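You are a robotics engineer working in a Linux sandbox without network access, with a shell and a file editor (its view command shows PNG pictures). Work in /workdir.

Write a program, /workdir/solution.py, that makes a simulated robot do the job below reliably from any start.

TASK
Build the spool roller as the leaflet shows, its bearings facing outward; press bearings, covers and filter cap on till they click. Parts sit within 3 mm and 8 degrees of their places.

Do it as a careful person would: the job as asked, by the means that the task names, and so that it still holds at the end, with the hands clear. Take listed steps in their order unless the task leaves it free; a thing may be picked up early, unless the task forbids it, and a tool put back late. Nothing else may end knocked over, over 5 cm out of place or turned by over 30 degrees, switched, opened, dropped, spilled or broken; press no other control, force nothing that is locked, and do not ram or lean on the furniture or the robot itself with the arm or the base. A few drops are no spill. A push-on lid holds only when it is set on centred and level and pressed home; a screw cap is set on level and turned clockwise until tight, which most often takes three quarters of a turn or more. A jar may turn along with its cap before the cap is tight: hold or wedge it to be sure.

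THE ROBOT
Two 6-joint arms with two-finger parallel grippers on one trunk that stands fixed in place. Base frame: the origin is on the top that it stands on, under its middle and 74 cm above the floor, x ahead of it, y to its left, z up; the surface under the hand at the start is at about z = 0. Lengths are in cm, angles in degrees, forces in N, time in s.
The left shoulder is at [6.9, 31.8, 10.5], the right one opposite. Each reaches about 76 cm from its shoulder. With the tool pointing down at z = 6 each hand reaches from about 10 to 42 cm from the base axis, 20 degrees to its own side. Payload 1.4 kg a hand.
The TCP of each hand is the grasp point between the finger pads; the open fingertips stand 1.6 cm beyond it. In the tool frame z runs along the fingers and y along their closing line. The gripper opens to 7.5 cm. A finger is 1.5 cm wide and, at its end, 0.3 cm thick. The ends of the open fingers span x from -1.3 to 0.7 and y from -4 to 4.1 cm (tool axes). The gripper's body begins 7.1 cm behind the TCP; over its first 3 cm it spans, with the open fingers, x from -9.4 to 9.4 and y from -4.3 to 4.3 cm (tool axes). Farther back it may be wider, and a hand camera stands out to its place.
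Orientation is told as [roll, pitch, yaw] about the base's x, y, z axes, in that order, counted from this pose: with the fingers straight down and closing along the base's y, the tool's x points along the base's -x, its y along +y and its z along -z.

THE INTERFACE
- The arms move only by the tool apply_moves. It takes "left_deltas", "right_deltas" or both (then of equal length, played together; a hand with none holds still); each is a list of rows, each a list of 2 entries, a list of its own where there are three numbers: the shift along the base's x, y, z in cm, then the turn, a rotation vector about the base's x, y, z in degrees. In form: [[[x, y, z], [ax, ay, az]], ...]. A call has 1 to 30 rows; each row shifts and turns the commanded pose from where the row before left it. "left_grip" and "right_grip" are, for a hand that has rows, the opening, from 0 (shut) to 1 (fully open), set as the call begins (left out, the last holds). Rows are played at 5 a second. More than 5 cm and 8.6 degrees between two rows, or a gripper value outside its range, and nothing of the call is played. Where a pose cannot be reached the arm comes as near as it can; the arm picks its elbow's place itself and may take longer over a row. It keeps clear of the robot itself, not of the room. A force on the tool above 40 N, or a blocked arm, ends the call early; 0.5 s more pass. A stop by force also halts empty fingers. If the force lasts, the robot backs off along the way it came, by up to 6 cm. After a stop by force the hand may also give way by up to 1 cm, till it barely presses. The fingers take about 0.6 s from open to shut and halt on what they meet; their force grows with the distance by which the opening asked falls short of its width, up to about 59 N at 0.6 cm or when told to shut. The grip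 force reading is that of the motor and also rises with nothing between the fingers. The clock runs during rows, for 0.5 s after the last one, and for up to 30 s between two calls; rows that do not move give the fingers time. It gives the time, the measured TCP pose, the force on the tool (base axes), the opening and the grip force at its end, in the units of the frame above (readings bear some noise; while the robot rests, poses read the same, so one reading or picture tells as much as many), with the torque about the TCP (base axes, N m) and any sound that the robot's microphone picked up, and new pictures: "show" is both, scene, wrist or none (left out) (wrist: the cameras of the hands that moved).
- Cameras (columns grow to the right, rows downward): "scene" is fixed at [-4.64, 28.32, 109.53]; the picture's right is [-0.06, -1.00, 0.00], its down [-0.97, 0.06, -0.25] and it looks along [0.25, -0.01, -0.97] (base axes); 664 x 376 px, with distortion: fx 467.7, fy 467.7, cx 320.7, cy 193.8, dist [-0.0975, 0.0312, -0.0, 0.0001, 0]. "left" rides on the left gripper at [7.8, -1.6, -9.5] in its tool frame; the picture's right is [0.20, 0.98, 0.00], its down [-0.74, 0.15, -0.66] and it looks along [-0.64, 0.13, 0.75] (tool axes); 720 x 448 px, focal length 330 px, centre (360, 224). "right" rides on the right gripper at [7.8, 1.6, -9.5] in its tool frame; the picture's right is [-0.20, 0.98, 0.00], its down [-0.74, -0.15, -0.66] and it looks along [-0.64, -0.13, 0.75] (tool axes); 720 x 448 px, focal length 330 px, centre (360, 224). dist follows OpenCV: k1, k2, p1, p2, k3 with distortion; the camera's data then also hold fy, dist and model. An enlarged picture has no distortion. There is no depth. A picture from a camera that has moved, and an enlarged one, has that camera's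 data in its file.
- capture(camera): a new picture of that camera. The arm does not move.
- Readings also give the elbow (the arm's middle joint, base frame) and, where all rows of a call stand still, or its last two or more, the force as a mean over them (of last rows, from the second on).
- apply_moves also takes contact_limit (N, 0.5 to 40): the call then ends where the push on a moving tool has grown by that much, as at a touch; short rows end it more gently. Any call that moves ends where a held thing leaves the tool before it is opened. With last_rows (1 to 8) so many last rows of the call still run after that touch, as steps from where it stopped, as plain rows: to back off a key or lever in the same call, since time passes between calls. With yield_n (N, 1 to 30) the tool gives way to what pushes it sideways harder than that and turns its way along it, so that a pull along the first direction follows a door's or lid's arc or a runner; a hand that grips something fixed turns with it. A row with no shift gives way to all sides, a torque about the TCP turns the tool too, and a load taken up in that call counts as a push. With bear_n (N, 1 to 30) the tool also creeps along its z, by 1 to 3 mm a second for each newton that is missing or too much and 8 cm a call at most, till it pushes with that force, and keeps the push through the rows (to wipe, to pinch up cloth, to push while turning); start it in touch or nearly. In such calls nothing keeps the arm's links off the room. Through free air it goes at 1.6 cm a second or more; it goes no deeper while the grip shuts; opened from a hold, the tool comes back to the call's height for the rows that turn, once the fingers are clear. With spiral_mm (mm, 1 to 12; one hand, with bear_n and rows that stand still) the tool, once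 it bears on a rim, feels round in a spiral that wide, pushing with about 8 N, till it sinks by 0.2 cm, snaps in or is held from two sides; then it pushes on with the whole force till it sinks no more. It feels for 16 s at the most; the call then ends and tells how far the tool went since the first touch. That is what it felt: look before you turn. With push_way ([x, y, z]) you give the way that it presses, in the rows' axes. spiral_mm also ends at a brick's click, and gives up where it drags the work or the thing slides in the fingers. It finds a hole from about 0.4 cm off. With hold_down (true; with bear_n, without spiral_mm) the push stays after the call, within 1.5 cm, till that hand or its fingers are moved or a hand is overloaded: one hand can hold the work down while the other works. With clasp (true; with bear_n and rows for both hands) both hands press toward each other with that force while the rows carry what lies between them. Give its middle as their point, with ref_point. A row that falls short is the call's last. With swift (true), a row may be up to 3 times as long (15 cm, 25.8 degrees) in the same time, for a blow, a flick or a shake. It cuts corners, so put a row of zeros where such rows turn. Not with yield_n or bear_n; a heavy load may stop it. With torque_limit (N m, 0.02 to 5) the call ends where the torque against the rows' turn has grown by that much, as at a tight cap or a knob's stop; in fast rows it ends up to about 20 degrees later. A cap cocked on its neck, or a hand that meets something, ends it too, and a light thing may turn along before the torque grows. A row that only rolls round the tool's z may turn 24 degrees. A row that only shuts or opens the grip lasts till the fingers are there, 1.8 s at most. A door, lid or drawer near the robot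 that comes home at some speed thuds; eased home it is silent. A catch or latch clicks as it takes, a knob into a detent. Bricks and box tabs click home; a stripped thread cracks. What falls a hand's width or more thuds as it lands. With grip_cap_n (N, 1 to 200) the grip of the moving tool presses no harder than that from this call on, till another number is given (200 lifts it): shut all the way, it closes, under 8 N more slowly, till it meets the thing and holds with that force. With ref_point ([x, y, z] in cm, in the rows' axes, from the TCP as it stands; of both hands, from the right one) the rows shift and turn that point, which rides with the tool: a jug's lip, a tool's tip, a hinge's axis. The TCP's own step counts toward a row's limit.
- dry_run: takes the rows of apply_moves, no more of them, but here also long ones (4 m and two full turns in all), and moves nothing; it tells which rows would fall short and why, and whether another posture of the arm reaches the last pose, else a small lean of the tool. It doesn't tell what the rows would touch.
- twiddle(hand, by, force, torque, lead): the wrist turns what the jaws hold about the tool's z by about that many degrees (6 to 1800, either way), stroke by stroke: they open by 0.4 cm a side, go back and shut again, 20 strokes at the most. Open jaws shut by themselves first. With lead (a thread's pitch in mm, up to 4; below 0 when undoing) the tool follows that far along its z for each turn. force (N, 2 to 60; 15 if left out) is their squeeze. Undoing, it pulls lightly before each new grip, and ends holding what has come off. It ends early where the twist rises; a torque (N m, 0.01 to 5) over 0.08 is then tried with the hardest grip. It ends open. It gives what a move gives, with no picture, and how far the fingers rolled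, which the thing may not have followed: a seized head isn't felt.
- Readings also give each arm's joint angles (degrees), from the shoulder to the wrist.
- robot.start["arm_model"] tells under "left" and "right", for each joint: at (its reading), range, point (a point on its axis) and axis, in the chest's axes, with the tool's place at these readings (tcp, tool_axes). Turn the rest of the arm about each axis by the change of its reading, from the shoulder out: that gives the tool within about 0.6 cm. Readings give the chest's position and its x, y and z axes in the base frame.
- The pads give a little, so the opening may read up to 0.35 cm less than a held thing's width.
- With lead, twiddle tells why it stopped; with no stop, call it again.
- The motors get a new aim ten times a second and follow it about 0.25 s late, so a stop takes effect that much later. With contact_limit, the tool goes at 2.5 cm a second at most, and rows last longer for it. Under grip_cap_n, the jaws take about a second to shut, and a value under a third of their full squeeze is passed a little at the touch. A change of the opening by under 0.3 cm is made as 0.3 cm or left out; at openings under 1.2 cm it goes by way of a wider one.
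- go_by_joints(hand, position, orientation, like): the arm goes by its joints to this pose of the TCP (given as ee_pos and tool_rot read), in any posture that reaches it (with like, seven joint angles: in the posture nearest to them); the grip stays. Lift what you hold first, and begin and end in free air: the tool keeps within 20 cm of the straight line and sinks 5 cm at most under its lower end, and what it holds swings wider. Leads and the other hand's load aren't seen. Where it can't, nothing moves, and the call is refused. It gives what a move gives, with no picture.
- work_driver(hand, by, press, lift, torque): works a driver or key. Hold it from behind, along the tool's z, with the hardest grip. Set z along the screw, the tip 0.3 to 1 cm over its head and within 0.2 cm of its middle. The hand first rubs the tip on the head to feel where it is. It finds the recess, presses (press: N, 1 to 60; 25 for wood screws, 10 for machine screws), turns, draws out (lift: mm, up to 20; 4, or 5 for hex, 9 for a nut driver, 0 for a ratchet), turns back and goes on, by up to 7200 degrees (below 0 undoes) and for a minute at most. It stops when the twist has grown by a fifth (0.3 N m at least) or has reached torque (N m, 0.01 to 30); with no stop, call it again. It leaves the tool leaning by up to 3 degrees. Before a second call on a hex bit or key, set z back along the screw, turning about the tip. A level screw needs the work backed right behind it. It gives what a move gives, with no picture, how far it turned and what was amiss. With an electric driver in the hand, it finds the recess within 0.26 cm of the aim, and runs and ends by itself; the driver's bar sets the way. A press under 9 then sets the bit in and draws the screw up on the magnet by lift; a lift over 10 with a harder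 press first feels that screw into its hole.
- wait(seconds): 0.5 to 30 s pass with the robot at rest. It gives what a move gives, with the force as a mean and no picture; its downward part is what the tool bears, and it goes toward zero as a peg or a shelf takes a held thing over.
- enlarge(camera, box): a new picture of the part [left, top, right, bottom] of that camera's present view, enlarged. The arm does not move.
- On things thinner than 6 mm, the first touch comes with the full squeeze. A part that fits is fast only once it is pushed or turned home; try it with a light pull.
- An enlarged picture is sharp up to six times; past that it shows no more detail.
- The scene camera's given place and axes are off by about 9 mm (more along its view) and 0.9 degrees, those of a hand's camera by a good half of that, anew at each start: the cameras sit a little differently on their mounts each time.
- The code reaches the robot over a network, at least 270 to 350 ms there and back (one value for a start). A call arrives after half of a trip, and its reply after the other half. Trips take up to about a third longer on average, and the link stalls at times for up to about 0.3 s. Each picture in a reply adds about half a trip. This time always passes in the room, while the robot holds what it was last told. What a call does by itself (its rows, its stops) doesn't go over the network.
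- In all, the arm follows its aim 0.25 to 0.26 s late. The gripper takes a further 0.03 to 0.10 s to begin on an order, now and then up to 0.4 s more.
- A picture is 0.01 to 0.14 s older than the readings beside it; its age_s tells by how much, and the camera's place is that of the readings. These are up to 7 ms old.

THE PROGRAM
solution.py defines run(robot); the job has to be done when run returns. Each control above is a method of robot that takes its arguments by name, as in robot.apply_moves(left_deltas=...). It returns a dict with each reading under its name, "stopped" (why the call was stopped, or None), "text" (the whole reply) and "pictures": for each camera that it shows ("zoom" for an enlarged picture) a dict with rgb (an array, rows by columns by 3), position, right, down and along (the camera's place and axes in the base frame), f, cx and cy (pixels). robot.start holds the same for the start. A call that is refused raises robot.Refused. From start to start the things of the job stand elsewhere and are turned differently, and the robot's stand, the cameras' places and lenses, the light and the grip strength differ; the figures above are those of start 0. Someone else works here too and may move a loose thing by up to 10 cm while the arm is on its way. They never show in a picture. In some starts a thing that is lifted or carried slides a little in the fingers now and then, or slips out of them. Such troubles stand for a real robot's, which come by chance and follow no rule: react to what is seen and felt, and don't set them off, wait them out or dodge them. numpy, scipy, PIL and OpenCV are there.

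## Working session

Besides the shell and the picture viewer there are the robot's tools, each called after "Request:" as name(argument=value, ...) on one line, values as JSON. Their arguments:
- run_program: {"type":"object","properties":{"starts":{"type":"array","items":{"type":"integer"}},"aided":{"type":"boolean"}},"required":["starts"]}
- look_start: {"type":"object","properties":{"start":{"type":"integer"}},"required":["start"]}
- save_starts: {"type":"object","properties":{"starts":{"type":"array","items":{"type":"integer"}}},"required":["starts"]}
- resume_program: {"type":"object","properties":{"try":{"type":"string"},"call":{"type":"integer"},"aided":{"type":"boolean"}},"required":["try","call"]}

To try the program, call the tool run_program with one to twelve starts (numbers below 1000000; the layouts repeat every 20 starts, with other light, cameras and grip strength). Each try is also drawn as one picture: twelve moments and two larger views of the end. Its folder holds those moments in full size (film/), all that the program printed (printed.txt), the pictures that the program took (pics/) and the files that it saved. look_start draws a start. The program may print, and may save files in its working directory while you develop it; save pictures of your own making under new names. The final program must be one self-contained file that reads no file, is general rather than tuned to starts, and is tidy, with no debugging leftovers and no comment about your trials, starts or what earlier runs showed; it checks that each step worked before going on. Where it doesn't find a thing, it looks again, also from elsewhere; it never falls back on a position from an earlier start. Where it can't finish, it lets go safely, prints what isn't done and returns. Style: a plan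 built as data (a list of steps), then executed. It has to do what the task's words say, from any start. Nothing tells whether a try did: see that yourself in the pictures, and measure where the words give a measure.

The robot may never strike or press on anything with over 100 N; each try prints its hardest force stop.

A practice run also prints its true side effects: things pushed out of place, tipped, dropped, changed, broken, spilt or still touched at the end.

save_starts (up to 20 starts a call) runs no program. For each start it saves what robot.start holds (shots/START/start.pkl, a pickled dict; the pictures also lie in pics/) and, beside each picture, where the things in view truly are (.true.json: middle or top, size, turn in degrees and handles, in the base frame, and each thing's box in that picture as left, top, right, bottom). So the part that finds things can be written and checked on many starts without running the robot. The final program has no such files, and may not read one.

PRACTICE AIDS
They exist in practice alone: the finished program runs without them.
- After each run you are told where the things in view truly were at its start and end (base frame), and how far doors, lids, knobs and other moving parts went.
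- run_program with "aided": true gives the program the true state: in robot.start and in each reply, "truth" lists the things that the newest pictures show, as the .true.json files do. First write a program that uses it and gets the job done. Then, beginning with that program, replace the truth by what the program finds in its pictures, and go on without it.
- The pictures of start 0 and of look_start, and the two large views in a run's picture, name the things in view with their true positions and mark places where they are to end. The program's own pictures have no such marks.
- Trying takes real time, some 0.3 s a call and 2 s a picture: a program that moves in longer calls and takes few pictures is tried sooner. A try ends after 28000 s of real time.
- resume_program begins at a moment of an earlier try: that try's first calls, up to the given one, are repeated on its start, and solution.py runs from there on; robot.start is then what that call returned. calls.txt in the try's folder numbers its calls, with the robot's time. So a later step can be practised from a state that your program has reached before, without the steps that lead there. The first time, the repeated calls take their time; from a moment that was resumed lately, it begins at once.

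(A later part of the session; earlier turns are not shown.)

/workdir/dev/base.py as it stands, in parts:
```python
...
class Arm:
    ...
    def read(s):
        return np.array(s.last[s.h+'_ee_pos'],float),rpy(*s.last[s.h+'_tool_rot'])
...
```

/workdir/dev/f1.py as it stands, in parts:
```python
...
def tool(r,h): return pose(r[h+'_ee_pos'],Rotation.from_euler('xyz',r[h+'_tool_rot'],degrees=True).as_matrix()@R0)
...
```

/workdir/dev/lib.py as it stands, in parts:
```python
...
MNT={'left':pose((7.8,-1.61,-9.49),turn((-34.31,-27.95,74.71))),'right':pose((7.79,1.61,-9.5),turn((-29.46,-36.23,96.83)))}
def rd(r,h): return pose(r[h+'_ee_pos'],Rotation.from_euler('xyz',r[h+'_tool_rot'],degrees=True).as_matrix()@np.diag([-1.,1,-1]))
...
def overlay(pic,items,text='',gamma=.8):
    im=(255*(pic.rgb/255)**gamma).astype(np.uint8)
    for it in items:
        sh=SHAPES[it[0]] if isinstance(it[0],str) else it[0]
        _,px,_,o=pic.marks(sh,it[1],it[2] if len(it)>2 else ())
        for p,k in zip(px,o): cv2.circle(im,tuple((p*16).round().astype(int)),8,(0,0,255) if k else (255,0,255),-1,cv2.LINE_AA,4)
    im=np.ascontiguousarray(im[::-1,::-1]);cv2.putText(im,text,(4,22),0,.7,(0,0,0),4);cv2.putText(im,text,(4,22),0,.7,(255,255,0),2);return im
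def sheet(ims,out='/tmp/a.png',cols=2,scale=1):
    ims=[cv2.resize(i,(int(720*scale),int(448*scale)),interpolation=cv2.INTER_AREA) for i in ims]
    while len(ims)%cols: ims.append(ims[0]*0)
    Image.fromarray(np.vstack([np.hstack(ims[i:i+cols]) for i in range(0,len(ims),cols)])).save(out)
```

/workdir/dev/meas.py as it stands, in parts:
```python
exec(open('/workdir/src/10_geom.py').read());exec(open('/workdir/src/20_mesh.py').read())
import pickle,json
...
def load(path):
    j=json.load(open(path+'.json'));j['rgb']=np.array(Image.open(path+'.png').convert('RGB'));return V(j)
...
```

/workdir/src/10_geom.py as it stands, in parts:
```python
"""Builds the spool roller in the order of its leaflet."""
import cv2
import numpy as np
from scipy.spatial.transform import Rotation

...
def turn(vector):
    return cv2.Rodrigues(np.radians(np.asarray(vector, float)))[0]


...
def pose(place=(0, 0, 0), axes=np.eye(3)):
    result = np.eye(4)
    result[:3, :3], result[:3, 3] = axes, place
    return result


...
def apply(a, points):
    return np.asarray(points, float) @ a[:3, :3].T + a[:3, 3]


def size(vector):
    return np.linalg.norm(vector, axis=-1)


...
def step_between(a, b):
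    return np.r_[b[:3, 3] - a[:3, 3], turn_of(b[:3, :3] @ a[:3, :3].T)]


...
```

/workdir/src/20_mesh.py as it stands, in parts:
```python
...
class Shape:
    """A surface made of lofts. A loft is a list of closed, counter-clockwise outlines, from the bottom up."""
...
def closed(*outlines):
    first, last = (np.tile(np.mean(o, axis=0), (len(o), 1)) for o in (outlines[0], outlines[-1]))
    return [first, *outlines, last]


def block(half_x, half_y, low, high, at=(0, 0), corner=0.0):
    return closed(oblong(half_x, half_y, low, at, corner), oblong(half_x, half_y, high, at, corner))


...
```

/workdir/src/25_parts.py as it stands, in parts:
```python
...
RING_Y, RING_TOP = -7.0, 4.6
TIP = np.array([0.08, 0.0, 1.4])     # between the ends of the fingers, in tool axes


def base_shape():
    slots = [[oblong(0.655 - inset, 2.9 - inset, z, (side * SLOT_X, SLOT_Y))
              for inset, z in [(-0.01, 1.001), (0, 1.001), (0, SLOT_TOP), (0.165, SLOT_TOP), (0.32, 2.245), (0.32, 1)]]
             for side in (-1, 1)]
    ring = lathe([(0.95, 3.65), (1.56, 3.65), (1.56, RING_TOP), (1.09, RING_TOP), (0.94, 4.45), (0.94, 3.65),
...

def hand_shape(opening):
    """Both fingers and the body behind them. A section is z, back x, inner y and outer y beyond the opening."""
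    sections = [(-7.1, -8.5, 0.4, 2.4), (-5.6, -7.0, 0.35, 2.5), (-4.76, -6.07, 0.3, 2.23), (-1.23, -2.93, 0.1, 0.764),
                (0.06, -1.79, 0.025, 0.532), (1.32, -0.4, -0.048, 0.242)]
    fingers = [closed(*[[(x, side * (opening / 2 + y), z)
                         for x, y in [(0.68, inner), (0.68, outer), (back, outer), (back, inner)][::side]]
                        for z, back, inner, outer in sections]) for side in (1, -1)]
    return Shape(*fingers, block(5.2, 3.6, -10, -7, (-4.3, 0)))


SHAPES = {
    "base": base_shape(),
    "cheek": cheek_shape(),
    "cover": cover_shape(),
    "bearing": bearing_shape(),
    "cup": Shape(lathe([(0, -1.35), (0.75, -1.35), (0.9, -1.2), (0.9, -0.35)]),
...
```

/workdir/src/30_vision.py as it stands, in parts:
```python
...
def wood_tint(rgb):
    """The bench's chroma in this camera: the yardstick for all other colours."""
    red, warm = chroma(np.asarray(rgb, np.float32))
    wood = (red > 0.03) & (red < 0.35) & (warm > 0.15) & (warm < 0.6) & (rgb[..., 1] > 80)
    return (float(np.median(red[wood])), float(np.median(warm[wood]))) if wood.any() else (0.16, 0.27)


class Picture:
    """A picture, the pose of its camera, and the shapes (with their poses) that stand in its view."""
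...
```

View /tmp/m.png

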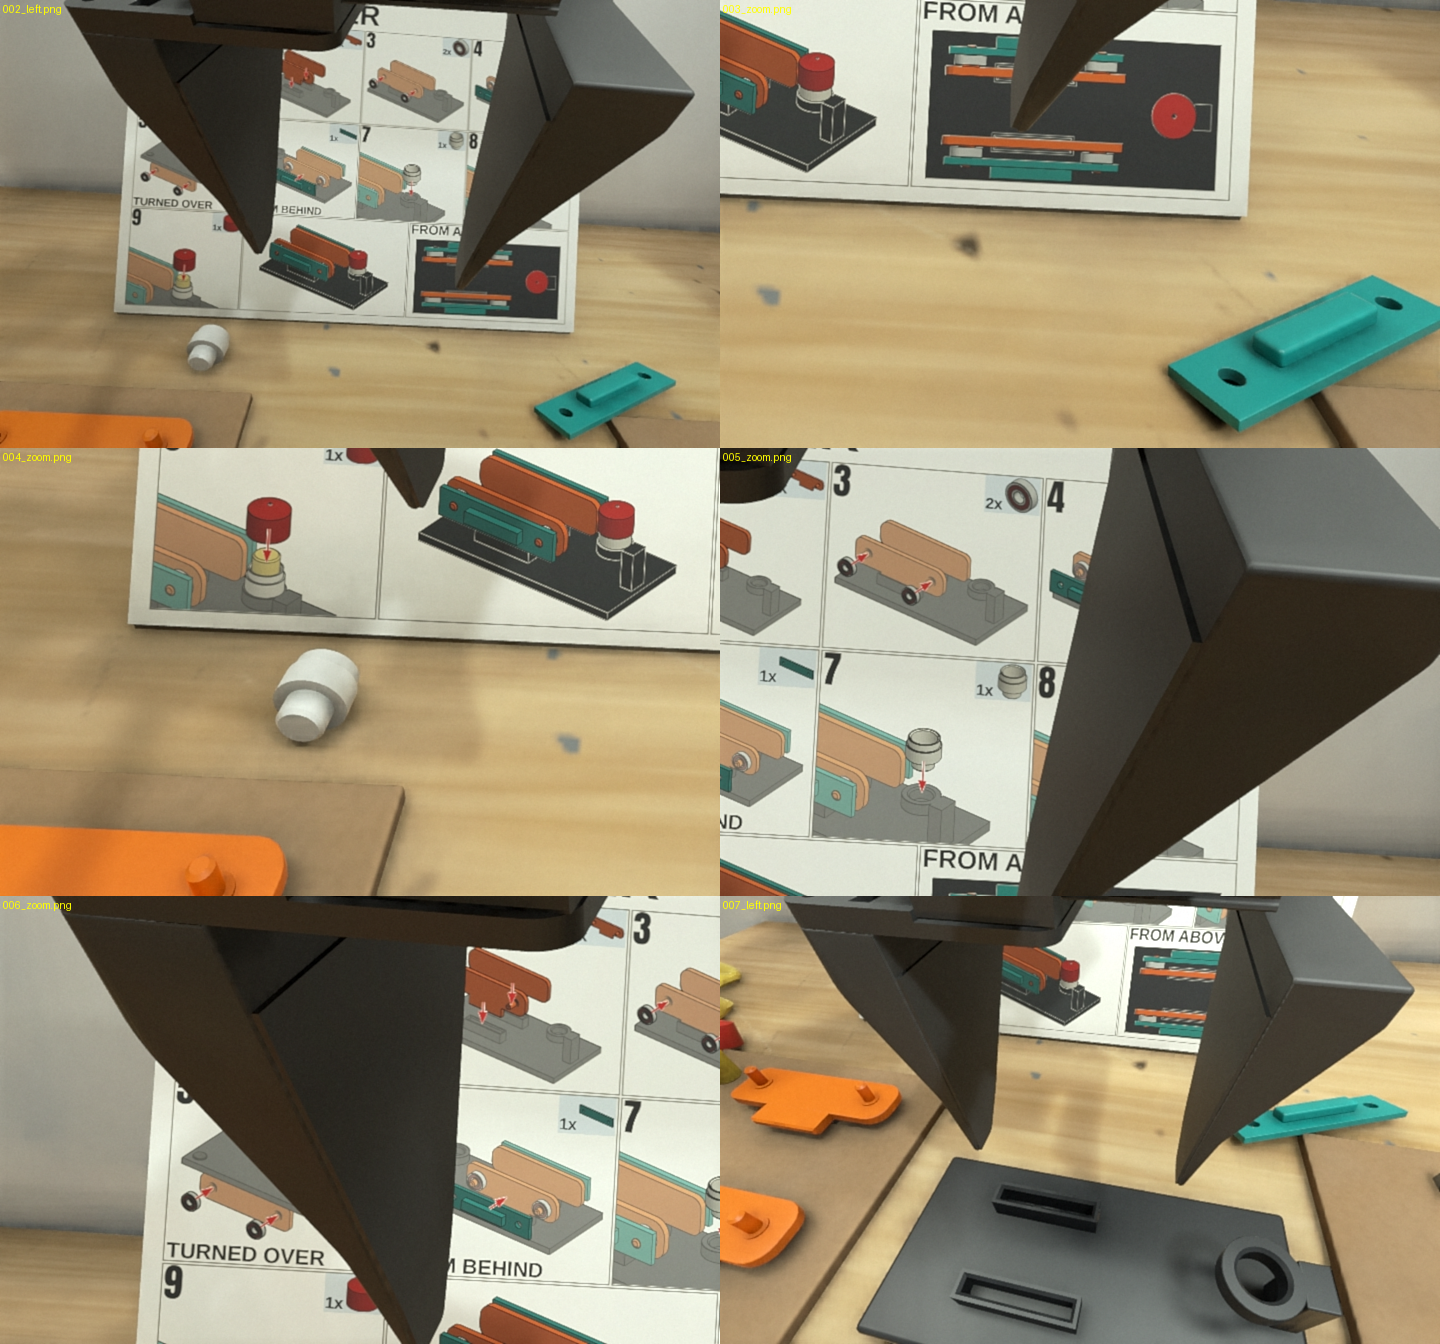

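```bash
cd /workdir; cat runs/005_start3/printed.txt | cut -c1-170 | head -70; python - <<'E'
import pickle,numpy as np
for s in (0,3,7,12):
    d=pickle.load(open(f'shots/{s}/start.pkl','rb'))
    print(d.keys() if s==0 else '', d['chest position'] if 'chest position' in d else None)
    if s in(0,):print(d['arm_model']['left']); print({k:v for k,v in d['pictures']['left'].items() if k!='rgb'})
E
```

```text
grip t 9.2 p [ 22.   -19.98  13.81] err [ 0.    0.02 -0.19] [ 0.19 -0.12 -0.2 ] F [1.1, -0.1, 0.6] w 7.5 0.1
grip t 12.2 p [ 21.97 -20.01  13.9 ] err [-0.03 -0.01 -0.1 ] [ 0.37 -0.25 -0.2 ] F [0.9, 0.0, 0.5] w 4.51 0.1
grip t 15.2 p [ 21.94 -20.05  13.9 ] err [-0.06 -0.05 -0.1 ] [ 0.27 -0.07 -0.3 ] F [0.5, 0.4, 0.1] w 1.9 0.0
grip t 18.2 p [ 21.93 -20.03  13.89] err [-0.07 -0.03 -0.11] [ 0.32 -0.16 -0.2 ] F [-0.2, -0.3, -0.2] w 0.0 42.9
gj [ 95.98  10.03 177.96 -98.   115.98 -90.  ] -9.995649267867663
UNREACH [14.1   0.57 11.4 ] -9.995649267867663
gj [ 31.63  -8.53 109.05  79.48  90.     1.63] 8.516918711509533
grip t 40.2 p [27.49  6.16 12.36] err [13.49 -3.84 -0.64] [-13.11 -11.57  79.49] F [20.2, -2.6, -1.5] w 7.45 0.0 left hand out of reach, approached as far as the arm can:
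grip t 43.2 p [27.65  5.11 12.44] err [13.65 -4.89 -0.56] [-15.54 -10.03  79.44] F [17.9, -4.4, -3.6] w 4.56 0.6
grip t 46.2 p [27.62  4.66 12.7 ] err [13.62 -5.34 -0.3 ] [-16.21 -10.28  77.89] F [18.5, -3.7, -1.9] w 1.88 1.3
grip t 49.2 p [20.58  7.36 12.87] err [ 6.58 -2.64 -0.13] [-1.25 -0.63 70.49] F [1.6, -1.6, 1.0] w 0.0 43.1
 t 52.8 p [30.34 18.22  7.85] err [ 5.84 -1.78 -0.15] [ 0.8  -0.22 70.2 ] F [-1.1, 0.2, -0.9] w 7.5 0.0
hold t 55.4 p [30.35 18.21  7.85] err [ 5.85 -1.79 -0.15] [ 0.74 -0.13 70.2 ] F [-0.7, 0.3, -1.8] w 7.5 0.1
hold t 57.4 p [30.36 18.21  7.85] err [ 5.86 -1.79 -0.15] [ 0.74 -0.13 70.2 ] F [-1.5, 0.3, 0.6] w 7.5 0.0
hold t 59.5 p [30.37 18.21  7.86] err [ 5.87 -1.79 -0.14] [ 0.74 -0.13 70.2 ] F [-0.3, 1.2, -1.1] w 7.5 0.1
step0 +0.1 t 61.0 p [30.42 18.2   7.87] err [ 5.82 -1.8  -0.13] [ 0.65 -0.19 70.2 ] F [-1.2, 0.2, -0.1] w 7.5 0.1
step0 +0.1 t 62.9 p [30.49 18.16  7.89] err [ 5.79 -1.84 -0.11] [ 0.57 -0.25 70.2 ] F [-0.8, -0.2, -0.3] w 7.5 0.1
step0 +0.1 t 64.8 p [30.72 18.15  7.88] err [ 5.92 -1.85 -0.12] [ 0.48 -0.31 70.2 ] F [-1.7, 0.3, 0.0] w 7.5 0.0
step0 +0.1 t 66.8 p [30.86 18.21  7.9 ] err [ 5.96 -1.79 -0.1 ] [ 0.48 -0.31 70.2 ] F [-0.8, -0.3, -0.3] w 7.5 0.0
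step0 +0.1 t 68.7 p [30.99 18.22  7.94] err [ 5.99 -1.78 -0.06] [ 0.39 -0.37 70.2 ] F [-1.6, -0.3, -0.7] w 7.5 0.2
step0 +0.1 t 70.6 p [31.14 18.17  7.91] err [ 6.04 -1.83 -0.09] [ 0.39 -0.37 70.1 ] F [-0.7, 0.8, -0.6] w 7.5 0.0
step0 -0.1 t 72.5 p [31.14 18.16  7.91] err [ 6.14 -1.84 -0.09] [ 0.31 -0.44 70.1 ] F [0.7, -0.9, 0.7] w 7.5 0.1
step0 -0.1 t 74.5 p [31.08 18.16  7.86] err [ 6.18 -1.84 -0.14] [ 0.39 -0.37 70.1 ] F [0.2, 0.4, 0.1] w 7.5 0.2
step0 -0.1 t 76.4 p [30.89 18.26  7.83] err [ 6.09 -1.74 -0.17] [ 0.65 -0.19 70.1 ] F [-0.3, 0.5, -0.9] w 7.5 0.0
step0 -0.1 t 78.3 p [30.86 18.22  7.87] err [ 6.16 -1.78 -0.13] [ 0.57 -0.25 70.  ] F [0.4, -0.5, -0.4] w 7.5 0.1
step0 -0.1 t 80.2 p [30.73 18.27  7.9 ] err [ 6.13 -1.73 -0.1 ] [ 0.48 -0.31 70.  ] F [1.1, -0.5, -0.5] w 7.5 0.1
step0 -0.1 t 82.2 p [30.65 18.22  7.95] err [ 6.15 -1.78 -0.05] [ 0.48 -0.31 70.1 ] F [0.2, 0.2, 0.2] w 7.5 0.0
step0 -0.1 t 84.1 p [30.64 18.22  7.95] err [ 6.24 -1.78 -0.05] [ 0.48 -0.31 70.1 ] F [0.8, -0.4, 0.3] w 7.5 0.0
step0 -0.1 t 86.0 p [30.48 18.26  7.92] err [ 6.18 -1.74 -0.08] [ 0.57 -0.25 70.1 ] F [1.2, 0.4, 0.4] w 7.5 0.0
step1 +0.1 t 88.0 p [30.4  18.31  7.93] err [ 6.1  -1.79 -0.07] [ 0.57 -0.25 70.1 ] F [0.6, -0.1, -0.2] w 7.5 0.0
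step1 +0.1 t 89.9 p [30.4  18.31  7.93] err [ 6.1  -1.89 -0.07] [ 0.57 -0.25 70.1 ] F [0.9, -0.2, 0.4] w 7.5 0.0
step1 +0.1 t 91.8 p [30.33 18.45  7.89] err [ 6.03 -1.85 -0.11] [ 0.65 -0.19 70.2 ] F [1.5, 0.8, 0.5] w 7.5 0.1
step1 +0.1 t 93.8 p [30.35 18.5   7.88] err [ 6.05 -1.9  -0.12] [ 0.65 -0.19 70.1 ] F [0.5, -0.9, 0.2] w 7.5 0.0
step1 +0.1 t 95.7 p [30.37 18.62  7.94] err [ 6.07 -1.88 -0.06] [ 0.57 -0.25 70.2 ] F [1.4, -0.6, 0.3] w 7.5 0.1
step1 +0.1 t 97.6 p [30.33 18.76  7.97] err [ 6.03 -1.84 -0.03] [ 0.57 -0.25 70.1 ] F [1.1, -0.4, -0.2] w 7.5 0.0
step1 -0.1 t 99.5 p [30.33 18.75  7.97] err [ 6.03 -1.75 -0.03] [ 0.57 -0.25 70.1 ] F [-1.5, 0.0, -0.3] w 7.5 0.0
step1 -0.1 t 101.5 p [30.33 18.64  7.98] err [ 6.03 -1.76 -0.02] [ 0.57 -0.25 70.  ] F [0.3, -0.6, 0.9] w 7.5 0.0
step1 -0.1 t 103.4 p [30.33 18.6   7.99] err [ 6.03 -1.7  -0.01] [ 0.48 -0.31 70.  ] F [-1.0, 0.0, -1.3] w 7.5 0.1
step1 -0.1 t 105.3 p [30.32 18.45  7.98] err [ 6.02 -1.75 -0.02] [ 0.42 -0.23 70.1 ] F [1.4, -0.3, -0.5] w 7.5 0.0
step1 -0.1 t 107.2 p [30.25 18.31  7.97] err [ 5.95 -1.79 -0.03] [ 0.42 -0.23 70.1 ] F [-1.8, 0.6, -0.4] w 7.5 0.1
step1 -0.1 t 109.1 p [30.29 18.28  7.98] err [ 5.99 -1.72 -0.02] [ 0.42 -0.23 70.1 ] F [-0.7, 1.3, -0.3] w 7.5 0.0
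step1 -0.1 t 111.1 p [30.31 18.17  7.99] err [ 6.01 -1.73 -0.01] [ 0.33 -0.29 70.1 ] F [-0.6, 0.8, 0.0] w 7.5 0.1
step1 -0.1 t 113.0 p [30.35 18.07  8.02] err [ 6.05 -1.73  0.02] [ 0.33 -0.29 70.1 ] F [-0.6, 0.0, -0.4] w 7.5 0.0
step2 +0.1 t 114.9 p [30.44 18.04  8.1 ] err [ 6.14 -1.76  0.  ] [ 0.24 -0.35 70.1 ] F [-0.6, 1.2, -0.5] w 7.5 0.0
step2 +0.1 t 116.8 p [30.45 18.03  8.1 ] err [ 6.15 -1.77 -0.1 ] [ 0.24 -0.35 70.1 ] F [-0.4, 0.4, -0.8] w 7.5 0.1
step2 +0.1 t 118.8 p [30.49 18.    8.18] err [ 6.19 -1.8  -0.12] [ 0.24 -0.35 70.1 ] F [-0.9, 0.5, 0.4] w 7.5 0.2
step2 +0.1 t 120.7 p [30.47 18.04  8.26] err [ 6.17 -1.76 -0.14] [ 0.24 -0.35 70.1 ] F [-0.8, -0.4, 0.0] w 7.5 0.0
step2 +0.1 t 122.7 p [30.38 18.05  8.29] err [ 6.08 -1.75 -0.21] [ 0.51 -0.17 70.1 ] F [-0.3, -0.4, 0.6] w 7.5 0.0
step2 +0.1 t 124.6 p [30.47 18.03  8.49] err [ 6.17 -1.77 -0.11] [ 0.33 -0.29 70.1 ] F [0.5, 0.4, -0.3] w 7.5 0.1
step2 -0.1 t 126.5 p [30.48 18.03  8.48] err [ 6.18 -1.77 -0.02] [ 0.33 -0.29 70.1 ] F [0.2, 0.0, 0.8] w 7.5 0.0
step2 -0.1 t 128.5 p [30.49 18.02  8.48] err [ 6.19 -1.78  0.08] [ 0.33 -0.29 70.1 ] F [0.2, -0.6, 0.2] w 7.5 0.1
step2 -0.1 t 130.4 p [30.47 18.03  8.4 ] err [ 6.17 -1.77  0.1 ] [ 0.24 -0.35 70.1 ] F [0.2, -0.6, 0.4] w 7.5 0.0
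step2 -0.1 t 132.4 p [30.46 18.03  8.4 ] err [ 6.16 -1.77  0.2 ] [ 0.33 -0.29 70.1 ] F [0.9, -0.2, 0.2] w 7.5 0.1
step2 -0.1 t 134.3 p [30.51 17.97  8.34] err [ 6.21 -1.83  0.24] [ 0.16 -0.41 70.1 ] F [1.6, -0.7, 0.5] w 7.5 0.1
step2 -0.1 t 136.2 p [30.43 17.98  8.18] err [ 6.13 -1.82  0.18] [ 0.24 -0.35 70.1 ] F [0.2, -0.1, 0.6] w 7.5 0.1
step2 -0.1 t 138.1 p [30.45 17.97  7.96] err [ 6.15 -1.83  0.06] [ 0.24 -0.35 70.1 ] F [-0.2, -0.4, 1.0] w 7.5 0.1
step2 -0.1 t 140.1 p [30.43 18.01  7.84] err [ 6.13 -1.79  0.04] [ 0.33 -0.29 70.1 ] F [1.1, -0.3, 0.3] w 7.5 0.0
dict_keys(['stopped', 'text', 'clock', 'left_ee_pos', 'left_tool_rot', 'left_contact_force', 'left_wrist_torque', 'left_grip_width', 'left_grasp_force', 'left_joint angles', 'left_elbow', 'right_ee_pos', 'right_tool_rot', 'right_contact_force', 'right_wrist_torque', 'right_grip_width', 'right_grasp_force', 'right_joint angles', 'right_elbow', 'chest position', 'chest axes', 'pictures', 'arm_model']) [0.01, 0.01, 10.5]
{'at': [-62.0, 21.33, 0.01, 81.17, 76.86, 90.64, -61.82], 'range': [[-148.0, 173.0], [-88.0, 118.0], [0.0, 0.0], [2.0, 175.0], [-88.0, 88.0], [2.0, 178.0], [-118.0, 118.0]], 'point': [[6.0, 30.0, -4.09], [6.94, 31.76, 0.0], [6.94, 31.76, 0.0], [11.45, 40.24, 24.6], [23.29, 62.51, 25.15], [25.18, 66.07, 17.8], [23.31, 62.64, 14.22]], 'axis': [[0.0, 0.0, -1.0], [-0.8829, 0.4695, 0.0], [0.0, 0.0, 0.0], [-0.8829, 0.4695, 0.0], [-0.8829, 0.4695, 0.0], [0.4695, 0.8829, 0.0112], [0.0046, -0.0151, 0.9999]], 'slides': [False, False, False, False, False, False, False], 'tcp': [18.85, 62.82, 1.14], 'tool_axes': [[-1.0, -0.0032, 0.0045], [-0.0031, 0.9999, 0.0151], [-0.0046, 0.0151, -0.9999]]}
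{'position': array([11.  , 61.04, 21.12]), 'right': array([-0.2062,  0.9784,  0.0163]), 'down': array([0.7417, 0.1454, 0.6548]), 'along': array([ 0.6383,  0.1471, -0.7556]), 'f': 329.5, 'cx': 360.0, 'cy': 224.0, 'age_s': 0.043}
 [0.0, 0.01, 10.51]
 [0.0, -0.01, 10.49]
 [0.0, -0.01, 10.49]
```

View /workdir/runs/005_start3/film.png

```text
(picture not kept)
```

```bash
cd /workdir
python - <<'E'
s=open('src/10_geom.py').read()
s=s.replace("import cv2\nimport numpy as np\n","import heapq\nfrom collections import namedtuple\nfrom functools import lru_cache\n\nimport cv2\nimport numpy as np\nfrom scipy.spatial.distance import cdist\n")
open('src/10_geom.py','w').write(s)
E
cat > src/40_arm.py <<'E'
# ---------------------------------------------------------------- the arms and the room they need

SIDE = {"left": 1, "right": -1}
OTHER = {"left": "right", "right": "left"}
JOINT_LOW, JOINT_HIGH = np.array([-148, -88, 2, -88, 2, -118]), np.array([173, 118, 175, 88, 178, 118])
UPPER_ARM, FOREARM, WRIST_DROP = 26.4, np.array([24.5, 0, 6]), 7.395
WRIST = np.array([-4.4, 0, -16.64])     # in tool axes


def shoulder(side):
    return np.array([6, 30 * SIDE[side], 10.5])


def joints_for(side, tool):
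    """The six joint angles for a pose of the tool, or for each of many. NaN where it is out of reach."""
    sign, axes = SIDE[side], tool[..., :3, :3]
    x, y, z = np.moveaxis(tool[..., :3, 3] + axes @ WRIST - shoulder(side), -1, 0)
    swing = np.arctan2(y, x)
    cos, sin = np.cos(swing)[..., None], np.sin(swing)[..., None]
    outward, sideways = cos * axes[..., 0, :] + sin * axes[..., 1, :], cos * axes[..., 1, :] - sin * axes[..., 0, :]
    pitch = np.arctan2(-outward[..., 2], -axes[..., 2, 2])
    bend, roll = np.arcsin(np.clip(sideways[..., 2], -1, 1)), np.arctan2(-sideways[..., 0], sideways[..., 1])
    out, up = np.hypot(x, y) - 2 + WRIST_DROP * np.sin(pitch), z + WRIST_DROP * np.cos(pitch)
    forearm = size(FOREARM)
    with np.errstate(invalid="ignore"):
        fold = np.arccos((out ** 2 + up ** 2 - UPPER_ARM ** 2 - forearm ** 2) / (2 * UPPER_ARM * forearm))
    lift = np.arctan2(out, up) - np.arctan2(forearm * np.sin(fold), UPPER_ARM + forearm * np.cos(fold))
    fold = fold + np.arctan2(FOREARM[2], FOREARM[0])
    return np.degrees(np.stack([-sign * swing, lift, fold, pitch + np.pi - lift - fold,
                                np.pi / 2 + sign * bend, sign * roll], -1))


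def joint_room(joints):
    """How far each joint is from its nearer stop."""
    return np.nan_to_num(np.minimum(joints - JOINT_LOW, JOINT_HIGH - joints), nan=-99.0)


def links_for(side, joints):
    """The poses of the upper arm, the forearm, the wrist link and the tool."""
    sign = SIDE[side]
    upper = pose(shoulder(side), turn(-sign * joints[0] * Z)) @ pose(2 * X, turn(joints[1] * Y))
    fore = upper @ pose(UPPER_ARM * Z, turn((joints[2] - 90) * Y))
    wrist = fore @ pose(FOREARM, turn((joints[3] - 90) * Y))
    rolled = pose(-WRIST_DROP * Z, turn(sign * (joints[4] - 90) * X) @ turn(sign * joints[5] * Z) @ turn(180 * Y))
    return upper, fore, wrist, wrist @ rolled @ pose(-WRIST)


def chain(first, last, count):
    """A row of balls; a ball is x, y, z and radius."""
    return np.linspace(first, last, count)


def carried(where, balls):
    return np.c_[apply(where, balls[:, :3]), balls[:, 3]]


LINK_BALLS = [chain((0, 0, 0, 5), (0, 0, UPPER_ARM, 5), 6),
              np.r_[chain((5, 0, 6, 4), (*FOREARM, 4), 6)],
              np.array([(4, 0, -2, 3), (4, 0, -WRIST_DROP, 3.4), (7.5, 0, -WRIST_DROP, 3.4)])]


@lru_cache(None)
def hand_balls(opening):
    """Balls that fill the fingers, the gripper's body and the camera, in tool axes."""
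    fingers, z = [], TIP[2] - 0.15
    while z > -7.5:
        back, inner, outer = (np.interp(z, FINGER[:, 0], FINGER[:, k]) for k in (1, 2, 3))
        r = (outer - inner) / 2
        count = max(2, int((FRONT - back) / (2 * r)))
        fingers += [chain((back + r, side * (opening / 2 + inner + r), z, r),
                          (FRONT - r, side * (opening / 2 + inner + r), z, r), count) for side in (1, -1)]
        z -= 2 * r
    body = [chain((-8, y, -8.6, 1.8), (-0.6, y, -8.6, 1.8), 4) for y in (-3, 0, 3)]
    motors = [chain((-4.4, 0, -11, 3.4), (-4.4, 0, -17.5, 3.4), 3), [(-8, 0, -11.5, 2.4)]]
    camera = [chain((9, -1.6, -11.2, 1.9), (9, 1.6, -11.2, 1.9), 2), chain((0, 0, -13, 1), (6.5, 0, -12, 1.8), 4)]
    return np.concatenate(fingers + body + motors + camera)


def arm_balls(side, joints, hand):
    """All balls of an arm at these angles; `hand` holds those that ride with the tool."""
    return np.concatenate([carried(link, balls) for link, balls in zip(links_for(side, joints), LINK_BALLS + [hand])])


def gap_between(balls, others):
    return (cdist(balls[:, :3], others[:, :3]) - balls[:, 3:] - others[:, 3]).min()


Box = namedtuple("Box", "where half corner")     # its upright edges are rounded by `corner`


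def gap_to_boxes(balls, boxes):
    where, half, corner = (np.array(column) for column in zip(*boxes))
    beyond = np.abs((balls[None, :, :3] - where[:, None, :3, 3]) @ where[:, :3, :3]) - half[:, None]
    x, y, z = beyond[..., 0] + corner[:, None], beyond[..., 1] + corner[:, None], beyond[..., 2]

    def joined(a, b):
        return np.hypot(np.maximum(a, 0), np.maximum(b, 0)) + np.minimum(np.maximum(a, b), 0)

    return (joined(joined(x, y) - corner[:, None], z) - balls[:, 3]).min()


def boxes_of(kind, where):
    boxes = []
    for piece in SHAPES[kind].pieces:
        low, high = piece.min(0), piece.max(0)
        half = (high - low) / 2
        is_round = abs(half[0] - half[1]) < 0.01
        boxes.append(Box(where @ pose(low + half), half, half[0] * is_round))
    return boxes


@lru_cache(None)
def balls_of(kind):
    """Balls round the edges of a part."""
    ends = SHAPES[kind].ends
    points = np.linspace(ends[:, 0], ends[:, 1], 12).reshape(-1, 3)
    points = points[np.unique(np.rint(points / 1.2), axis=0, return_index=True)[1]]
    return np.c_[points, np.full(len(points), 0.2)]


BENCH = Box(pose((30, 0, -10)), (99, 150, 10), 0)
CAMERA_STAND = [Box(pose((0, 0, 0)), (5.5, 5.5, 11), 5.5), Box(pose((-2, 0, 40)), (4, 4, 40), 4)]


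def find_way(start, goal, room, wanted):
    """Joint angles to pass through, so that `room(joints)` stays above `wanted`, or grows from a tight end."""
    tight = [min(wanted, room(end) - 0.3) for end in (start, goal)]

    def is_free(a, b):
        shares = np.linspace(0, 1, int(np.abs(b - a).max() / 4) + 2)
        for share in sorted(shares, key=lambda s: (4 * s + 0.1) % 1):
            at = a + (b - a) * share
            least = min(wanted, *(low + 0.04 * np.abs(at - end).max() for low, end in zip(tight, (start, goal))))
            if room(at) < least:
                return False
        return True

    if is_free(start, goal):
        return [goal]
    trees = [[[start]], [[goal]]]
    for draw in range(400):
        spread = min(1, 0.25 + draw / 60) * np.array([25, 15, 20, 25, 25, 30])
        via = start + (goal - start) * RANDOM.random(6) + RANDOM.normal([0, -5, -5, 0, 0, 0], spread)
        via = np.clip(via, JOINT_LOW + 3, JOINT_HIGH - 3)
        nearest = [min(tree, key=lambda way: size(way[-1] - via) + 25 * len(way)) for tree in trees]
        linked = [room(via) > wanted and is_free(way[-1], via) for way in nearest]
        if all(linked):
            return nearest[0][1:] + [via] + nearest[1][::-1]
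        for tree, way, link in zip(trees, nearest, linked):
            tree += [way + [via]] * int(link)
    return None


E
python - <<'E'
s=open('/workdir/src/25_parts.py').read()
a=s.index('def hand_shape');b=s.index('SHAPES = {')
s=s[:a]+'''@lru_cache(None)
def hand_shape(opening):
    fingers = [closed(*[[(x, side * (opening / 2 + y), z)
                         for x, y in [(FRONT, inner), (FRONT, outer), (back, outer), (back, inner)][::side]]
                        for z, back, inner, outer in FINGER]) for side in (1, -1)]
    return Shape(*fingers, block(5.2, 3.6, -10, -7, (-4.3, 0)))


'''+s[b:]
s=s.replace('''in tool axes

''','''in tool axes
FRONT = 0.68         # the tool's x at the straight edge of a finger
# Sections through a finger: z, x of its sloping edge, and inner and outer y beyond the opening.
FINGER = np.array([(-7.1, -8.5, 0.4, 2.4), (-5.6, -7.0, 0.35, 2.5), (-4.76, -6.07, 0.3, 2.23),
                   (-1.23, -2.93, 0.1, 0.764), (0.06, -1.79, 0.025, 0.532), (1.32, -0.4, -0.048, 0.242)])

''',1)
open('/workdir/src/25_parts.py','w').write(s)
E
cat > dev/t_hand.py <<'E'
exec(open('/workdir/dev/lib.py').read())
ims=[]
for s in range(0,20):
  for h in ('left','right'):
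    d=pickle.load(open(f'shots/{s}/start.pkl','rb'))
    sh=d['pictures'][h]
    pic=Picture(sh,MNT[h],wood_tint(sh['rgb']))
    hs=hand_shape(7.5)
    res=[fit(None,np.eye(4),[pic],(.5,.3),shape=hs) for k in range(2)]
    print(s,h,[step_between(np.eye(4),r[0]) for r in res],np.array([r[1] for r in res]))
    if s<3: ims.append(overlay(pic,[(hs,res[0][0])]))
sheet(ims)
T=rd(d,'left');q=joints_for('left',T);print(q,d['left_joint angles']);print(step_between(links_for('left',q)[3],T),len(hand_balls(2.)))
E
python dev/t_hand.py
```

```text
0 left [array([ 0.14, -0.41,  0.84,  0.14, -0.02,  0.26]), array([ 0.13, -0.42,  0.84,  0.12, -0.16,  0.19])] [0.76 0.75]
0 right [array([ 0.04, -0.  , -0.22,  0.02, -0.2 ,  0.06]), array([ 0.04, -0.  , -0.22,  0.03, -0.2 ,  0.06])] [0.67 0.67]
1 left [array([-0.29,  0.18,  0.2 , -0.14, -0.11, -0.08]), array([-0.29,  0.18,  0.2 , -0.13, -0.13, -0.08])] [0.75 0.75]
1 right [array([-0.37,  0.28, -0.2 ,  0.  , -0.04,  0.13]), array([-0.37,  0.28, -0.2 , -0.01, -0.01,  0.13])] [0.69 0.7 ]
2 left [array([-0.59,  0.27,  0.12,  0.02, -0.09,  0.  ]), array([-0.56,  0.27,  0.04,  0.03,  0.09, -0.03])] [0.76 0.72]
2 right [array([-0.42,  0.15, -0.28, -0.37, -0.36, -0.21]), array([-0.44,  0.15, -0.22, -0.47, -0.55, -0.13])] [0.67 0.67]
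3 left [array([ 0.23,  0.09, -1.19, -0.18, -0.38,  0.25]), array([ 0.23,  0.09, -1.19, -0.18, -0.42,  0.25])] [0.91 0.91]
3 right [array([-0.18, -0.1 , -0.16,  0.28,  0.45,  0.12]), array([-0.18, -0.11, -0.18,  0.2 ,  0.19, -0.04])] [0.65 0.64]
4 left [array([ 0.47, -0.02, -0.38,  0.18, -0.71, -0.14]), array([ 0.47, -0.02, -0.38,  0.19, -0.65, -0.14])] [0.72 0.71]
4 right [array([-0.11,  0.04,  0.34, -0.03,  0.29, -0.14]), array([-0.11,  0.04,  0.35, -0.01,  0.32, -0.12])] [0.68 0.68]
5 left [array([-0.49,  0.21,  1.05, -0.41,  0.05,  0.24]), array([-0.49,  0.21,  1.04, -0.33,  0.09,  0.18])] [0.73 0.73]
5 right [array([-0.09,  0.21,  0.29,  0.12, -0.33,  0.22]), array([-0.09,  0.21,  0.29,  0.12, -0.32,  0.22])] [0.64 0.63]
6 left [array([-0.03,  0.03, -0.27,  0.08, -0.  ,  0.15]), array([-0.06,  0.04, -0.18,  0.13, -0.17,  0.16])] [0.72 0.69]
6 right [array([-0.14,  0.56,  0.25, -0.49, -0.  ,  0.01]), array([-0.12,  0.56,  0.2 , -0.46,  0.08, -0.03])] [0.66 0.66]
7 left [array([-0.38, -0.39,  0.93,  0.61, -0.07,  0.02]), array([-0.38, -0.39,  0.93,  0.6 , -0.12,  0.02])] [0.66 0.67]
7 right [array([-0.1 ,  0.3 ,  0.42, -0.22, -0.4 ,  0.46]), array([-0.1 ,  0.3 ,  0.42, -0.24, -0.42,  0.45])] [0.8  0.78]
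8 left [array([ 0.39,  0.33, -0.2 , -0.11, -0.12, -0.22]), array([ 0.39,  0.33, -0.19, -0.13, -0.14, -0.25])] [0.68 0.68]
8 right [array([-0.24, -0.21,  0.18,  0.01, -0.08,  0.13]), array([-0.24, -0.21,  0.18,  0.03, -0.07,  0.1 ])] [0.71 0.71]
9 left [array([ 0.06,  0.06, -0.16,  0.04, -0.33, -0.39]), array([ 0.06,  0.06, -0.16,  0.07, -0.32, -0.39])] [0.73 0.72]
9 right [array([-0.25,  0.03,  0.01,  0.31,  0.34, -0.36]), array([-0.28,  0.02,  0.09,  0.28,  0.1 , -0.37])] [0.7  0.73]
10 left [array([ 0.2 ,  0.23, -0.18, -0.28, -0.23, -0.17]), array([ 0.2 ,  0.23, -0.18, -0.28, -0.17, -0.2 ])] [0.79 0.79]
10 right [array([ 0.53,  0.2 , -0.52,  0.26, -0.23,  0.04]), array([ 0.57,  0.2 , -0.61,  0.27,  0.06, -0.06])] [0.71 0.71]
11 left [array([ 0.79,  0.52, -0.22,  0.09,  0.1 , -0.45]), array([ 0.79,  0.52, -0.23,  0.08,  0.09, -0.44])] [0.77 0.76]
11 right [array([ 0.22,  0.57,  0.04,  0.04, -0.03,  0.7 ]), array([ 0.22,  0.57,  0.03,  0.02, -0.04,  0.71])] [0.69 0.69]
12 left [array([ 0.56, -0.32, -0.33, -0.  , -0.15, -0.21]), array([ 0.56, -0.32, -0.33,  0.02, -0.16, -0.2 ])] [0.75 0.74]
12 right [array([ 0.23,  0.58, -0.75, -0.26, -0.24, -0.43]), array([ 0.24,  0.58, -0.76, -0.25, -0.23, -0.43])] [0.81 0.82]
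13 left [array([-0.13,  0.42, -0.06,  0.12, -0.07, -0.23]), array([-0.13,  0.42, -0.06,  0.14, -0.05, -0.22])] [0.73 0.73]
13 right [array([ 0.17, -0.12, -0.39,  0.54,  0.15,  0.19]), array([ 0.17, -0.12, -0.38,  0.52,  0.15,  0.17])] [0.69 0.69]
14 left [array([ 0.13, -0.35,  0.32,  0.01,  0.3 ,  0.57]), array([ 0.13, -0.35,  0.31, -0.01,  0.28,  0.56])] [0.72 0.73]
14 right [array([ 0.31, -0.15, -0.41,  0.91, -0.16, -0.17]), array([ 0.31, -0.15, -0.41,  0.92, -0.18, -0.16])] [0.67 0.67]
15 left [array([-0.82,  0.31,  0.9 , -0.01,  0.29, -0.15]), array([-0.8 ,  0.3 ,  0.86,  0.02,  0.35, -0.15])] [0.67 0.67]
15 right [array([ 0.73,  0.04, -0.92, -0.05, -0.41,  0.39]), array([ 0.73,  0.04, -0.92, -0.05, -0.41,  0.39])] [0.86 0.86]
16 left [array([ 0.15, -0.26,  0.32, -0.04,  0.05,  0.32]), array([ 0.15, -0.26,  0.32, -0.14, -0.05,  0.28])] [0.75 0.75]
16 right [array([-0.69,  0.19,  0.27, -0.28,  0.03, -0.31]), array([-0.69,  0.19,  0.27, -0.34,  0.02, -0.32])] [0.66 0.66]
17 left [array([-0.58,  0.11,  0.17,  0.03, -0.03,  0.24]), array([-0.59,  0.12,  0.17,  0.02, -0.13,  0.28])] [0.7 0.7]
17 right [array([-0.18, -0.41, -0.14,  0.18, -0.38,  0.12]), array([-0.19, -0.41, -0.13,  0.23, -0.32,  0.16])] [0.71 0.71]
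18 left [array([ 0.35, -0.  ,  0.45, -0.08, -0.22, -0.43]), array([ 0.36, -0.02,  0.38, -0.18, -0.25, -0.65])] [0.69 0.66]
18 right [array([-0.75, -0.06,  0.68,  0.1 , -0.08, -0.28]), array([-0.75, -0.06,  0.67,  0.07, -0.15, -0.33])] [0.64 0.64]
19 left [array([-0.25, -0.22,  0.16, -0.44, -0.34, -0.18]), array([-0.25, -0.21,  0.17, -0.43, -0.24, -0.19])] [0.68 0.69]
19 right [array([-0.44,  0.29,  0.02, -0.08, -0.33, -0.27]), array([-0.44,  0.29,  0.03, -0.06, -0.33, -0.25])] [0.71 0.71]
[ 0.42 25.14 75.69 79.97 89.69  0.42] [0.4, 25.2, 0.0, 75.7, 79.9, 89.7, 0.4]
[ 0.  0.  0.  0.  0. -0.] 110
```

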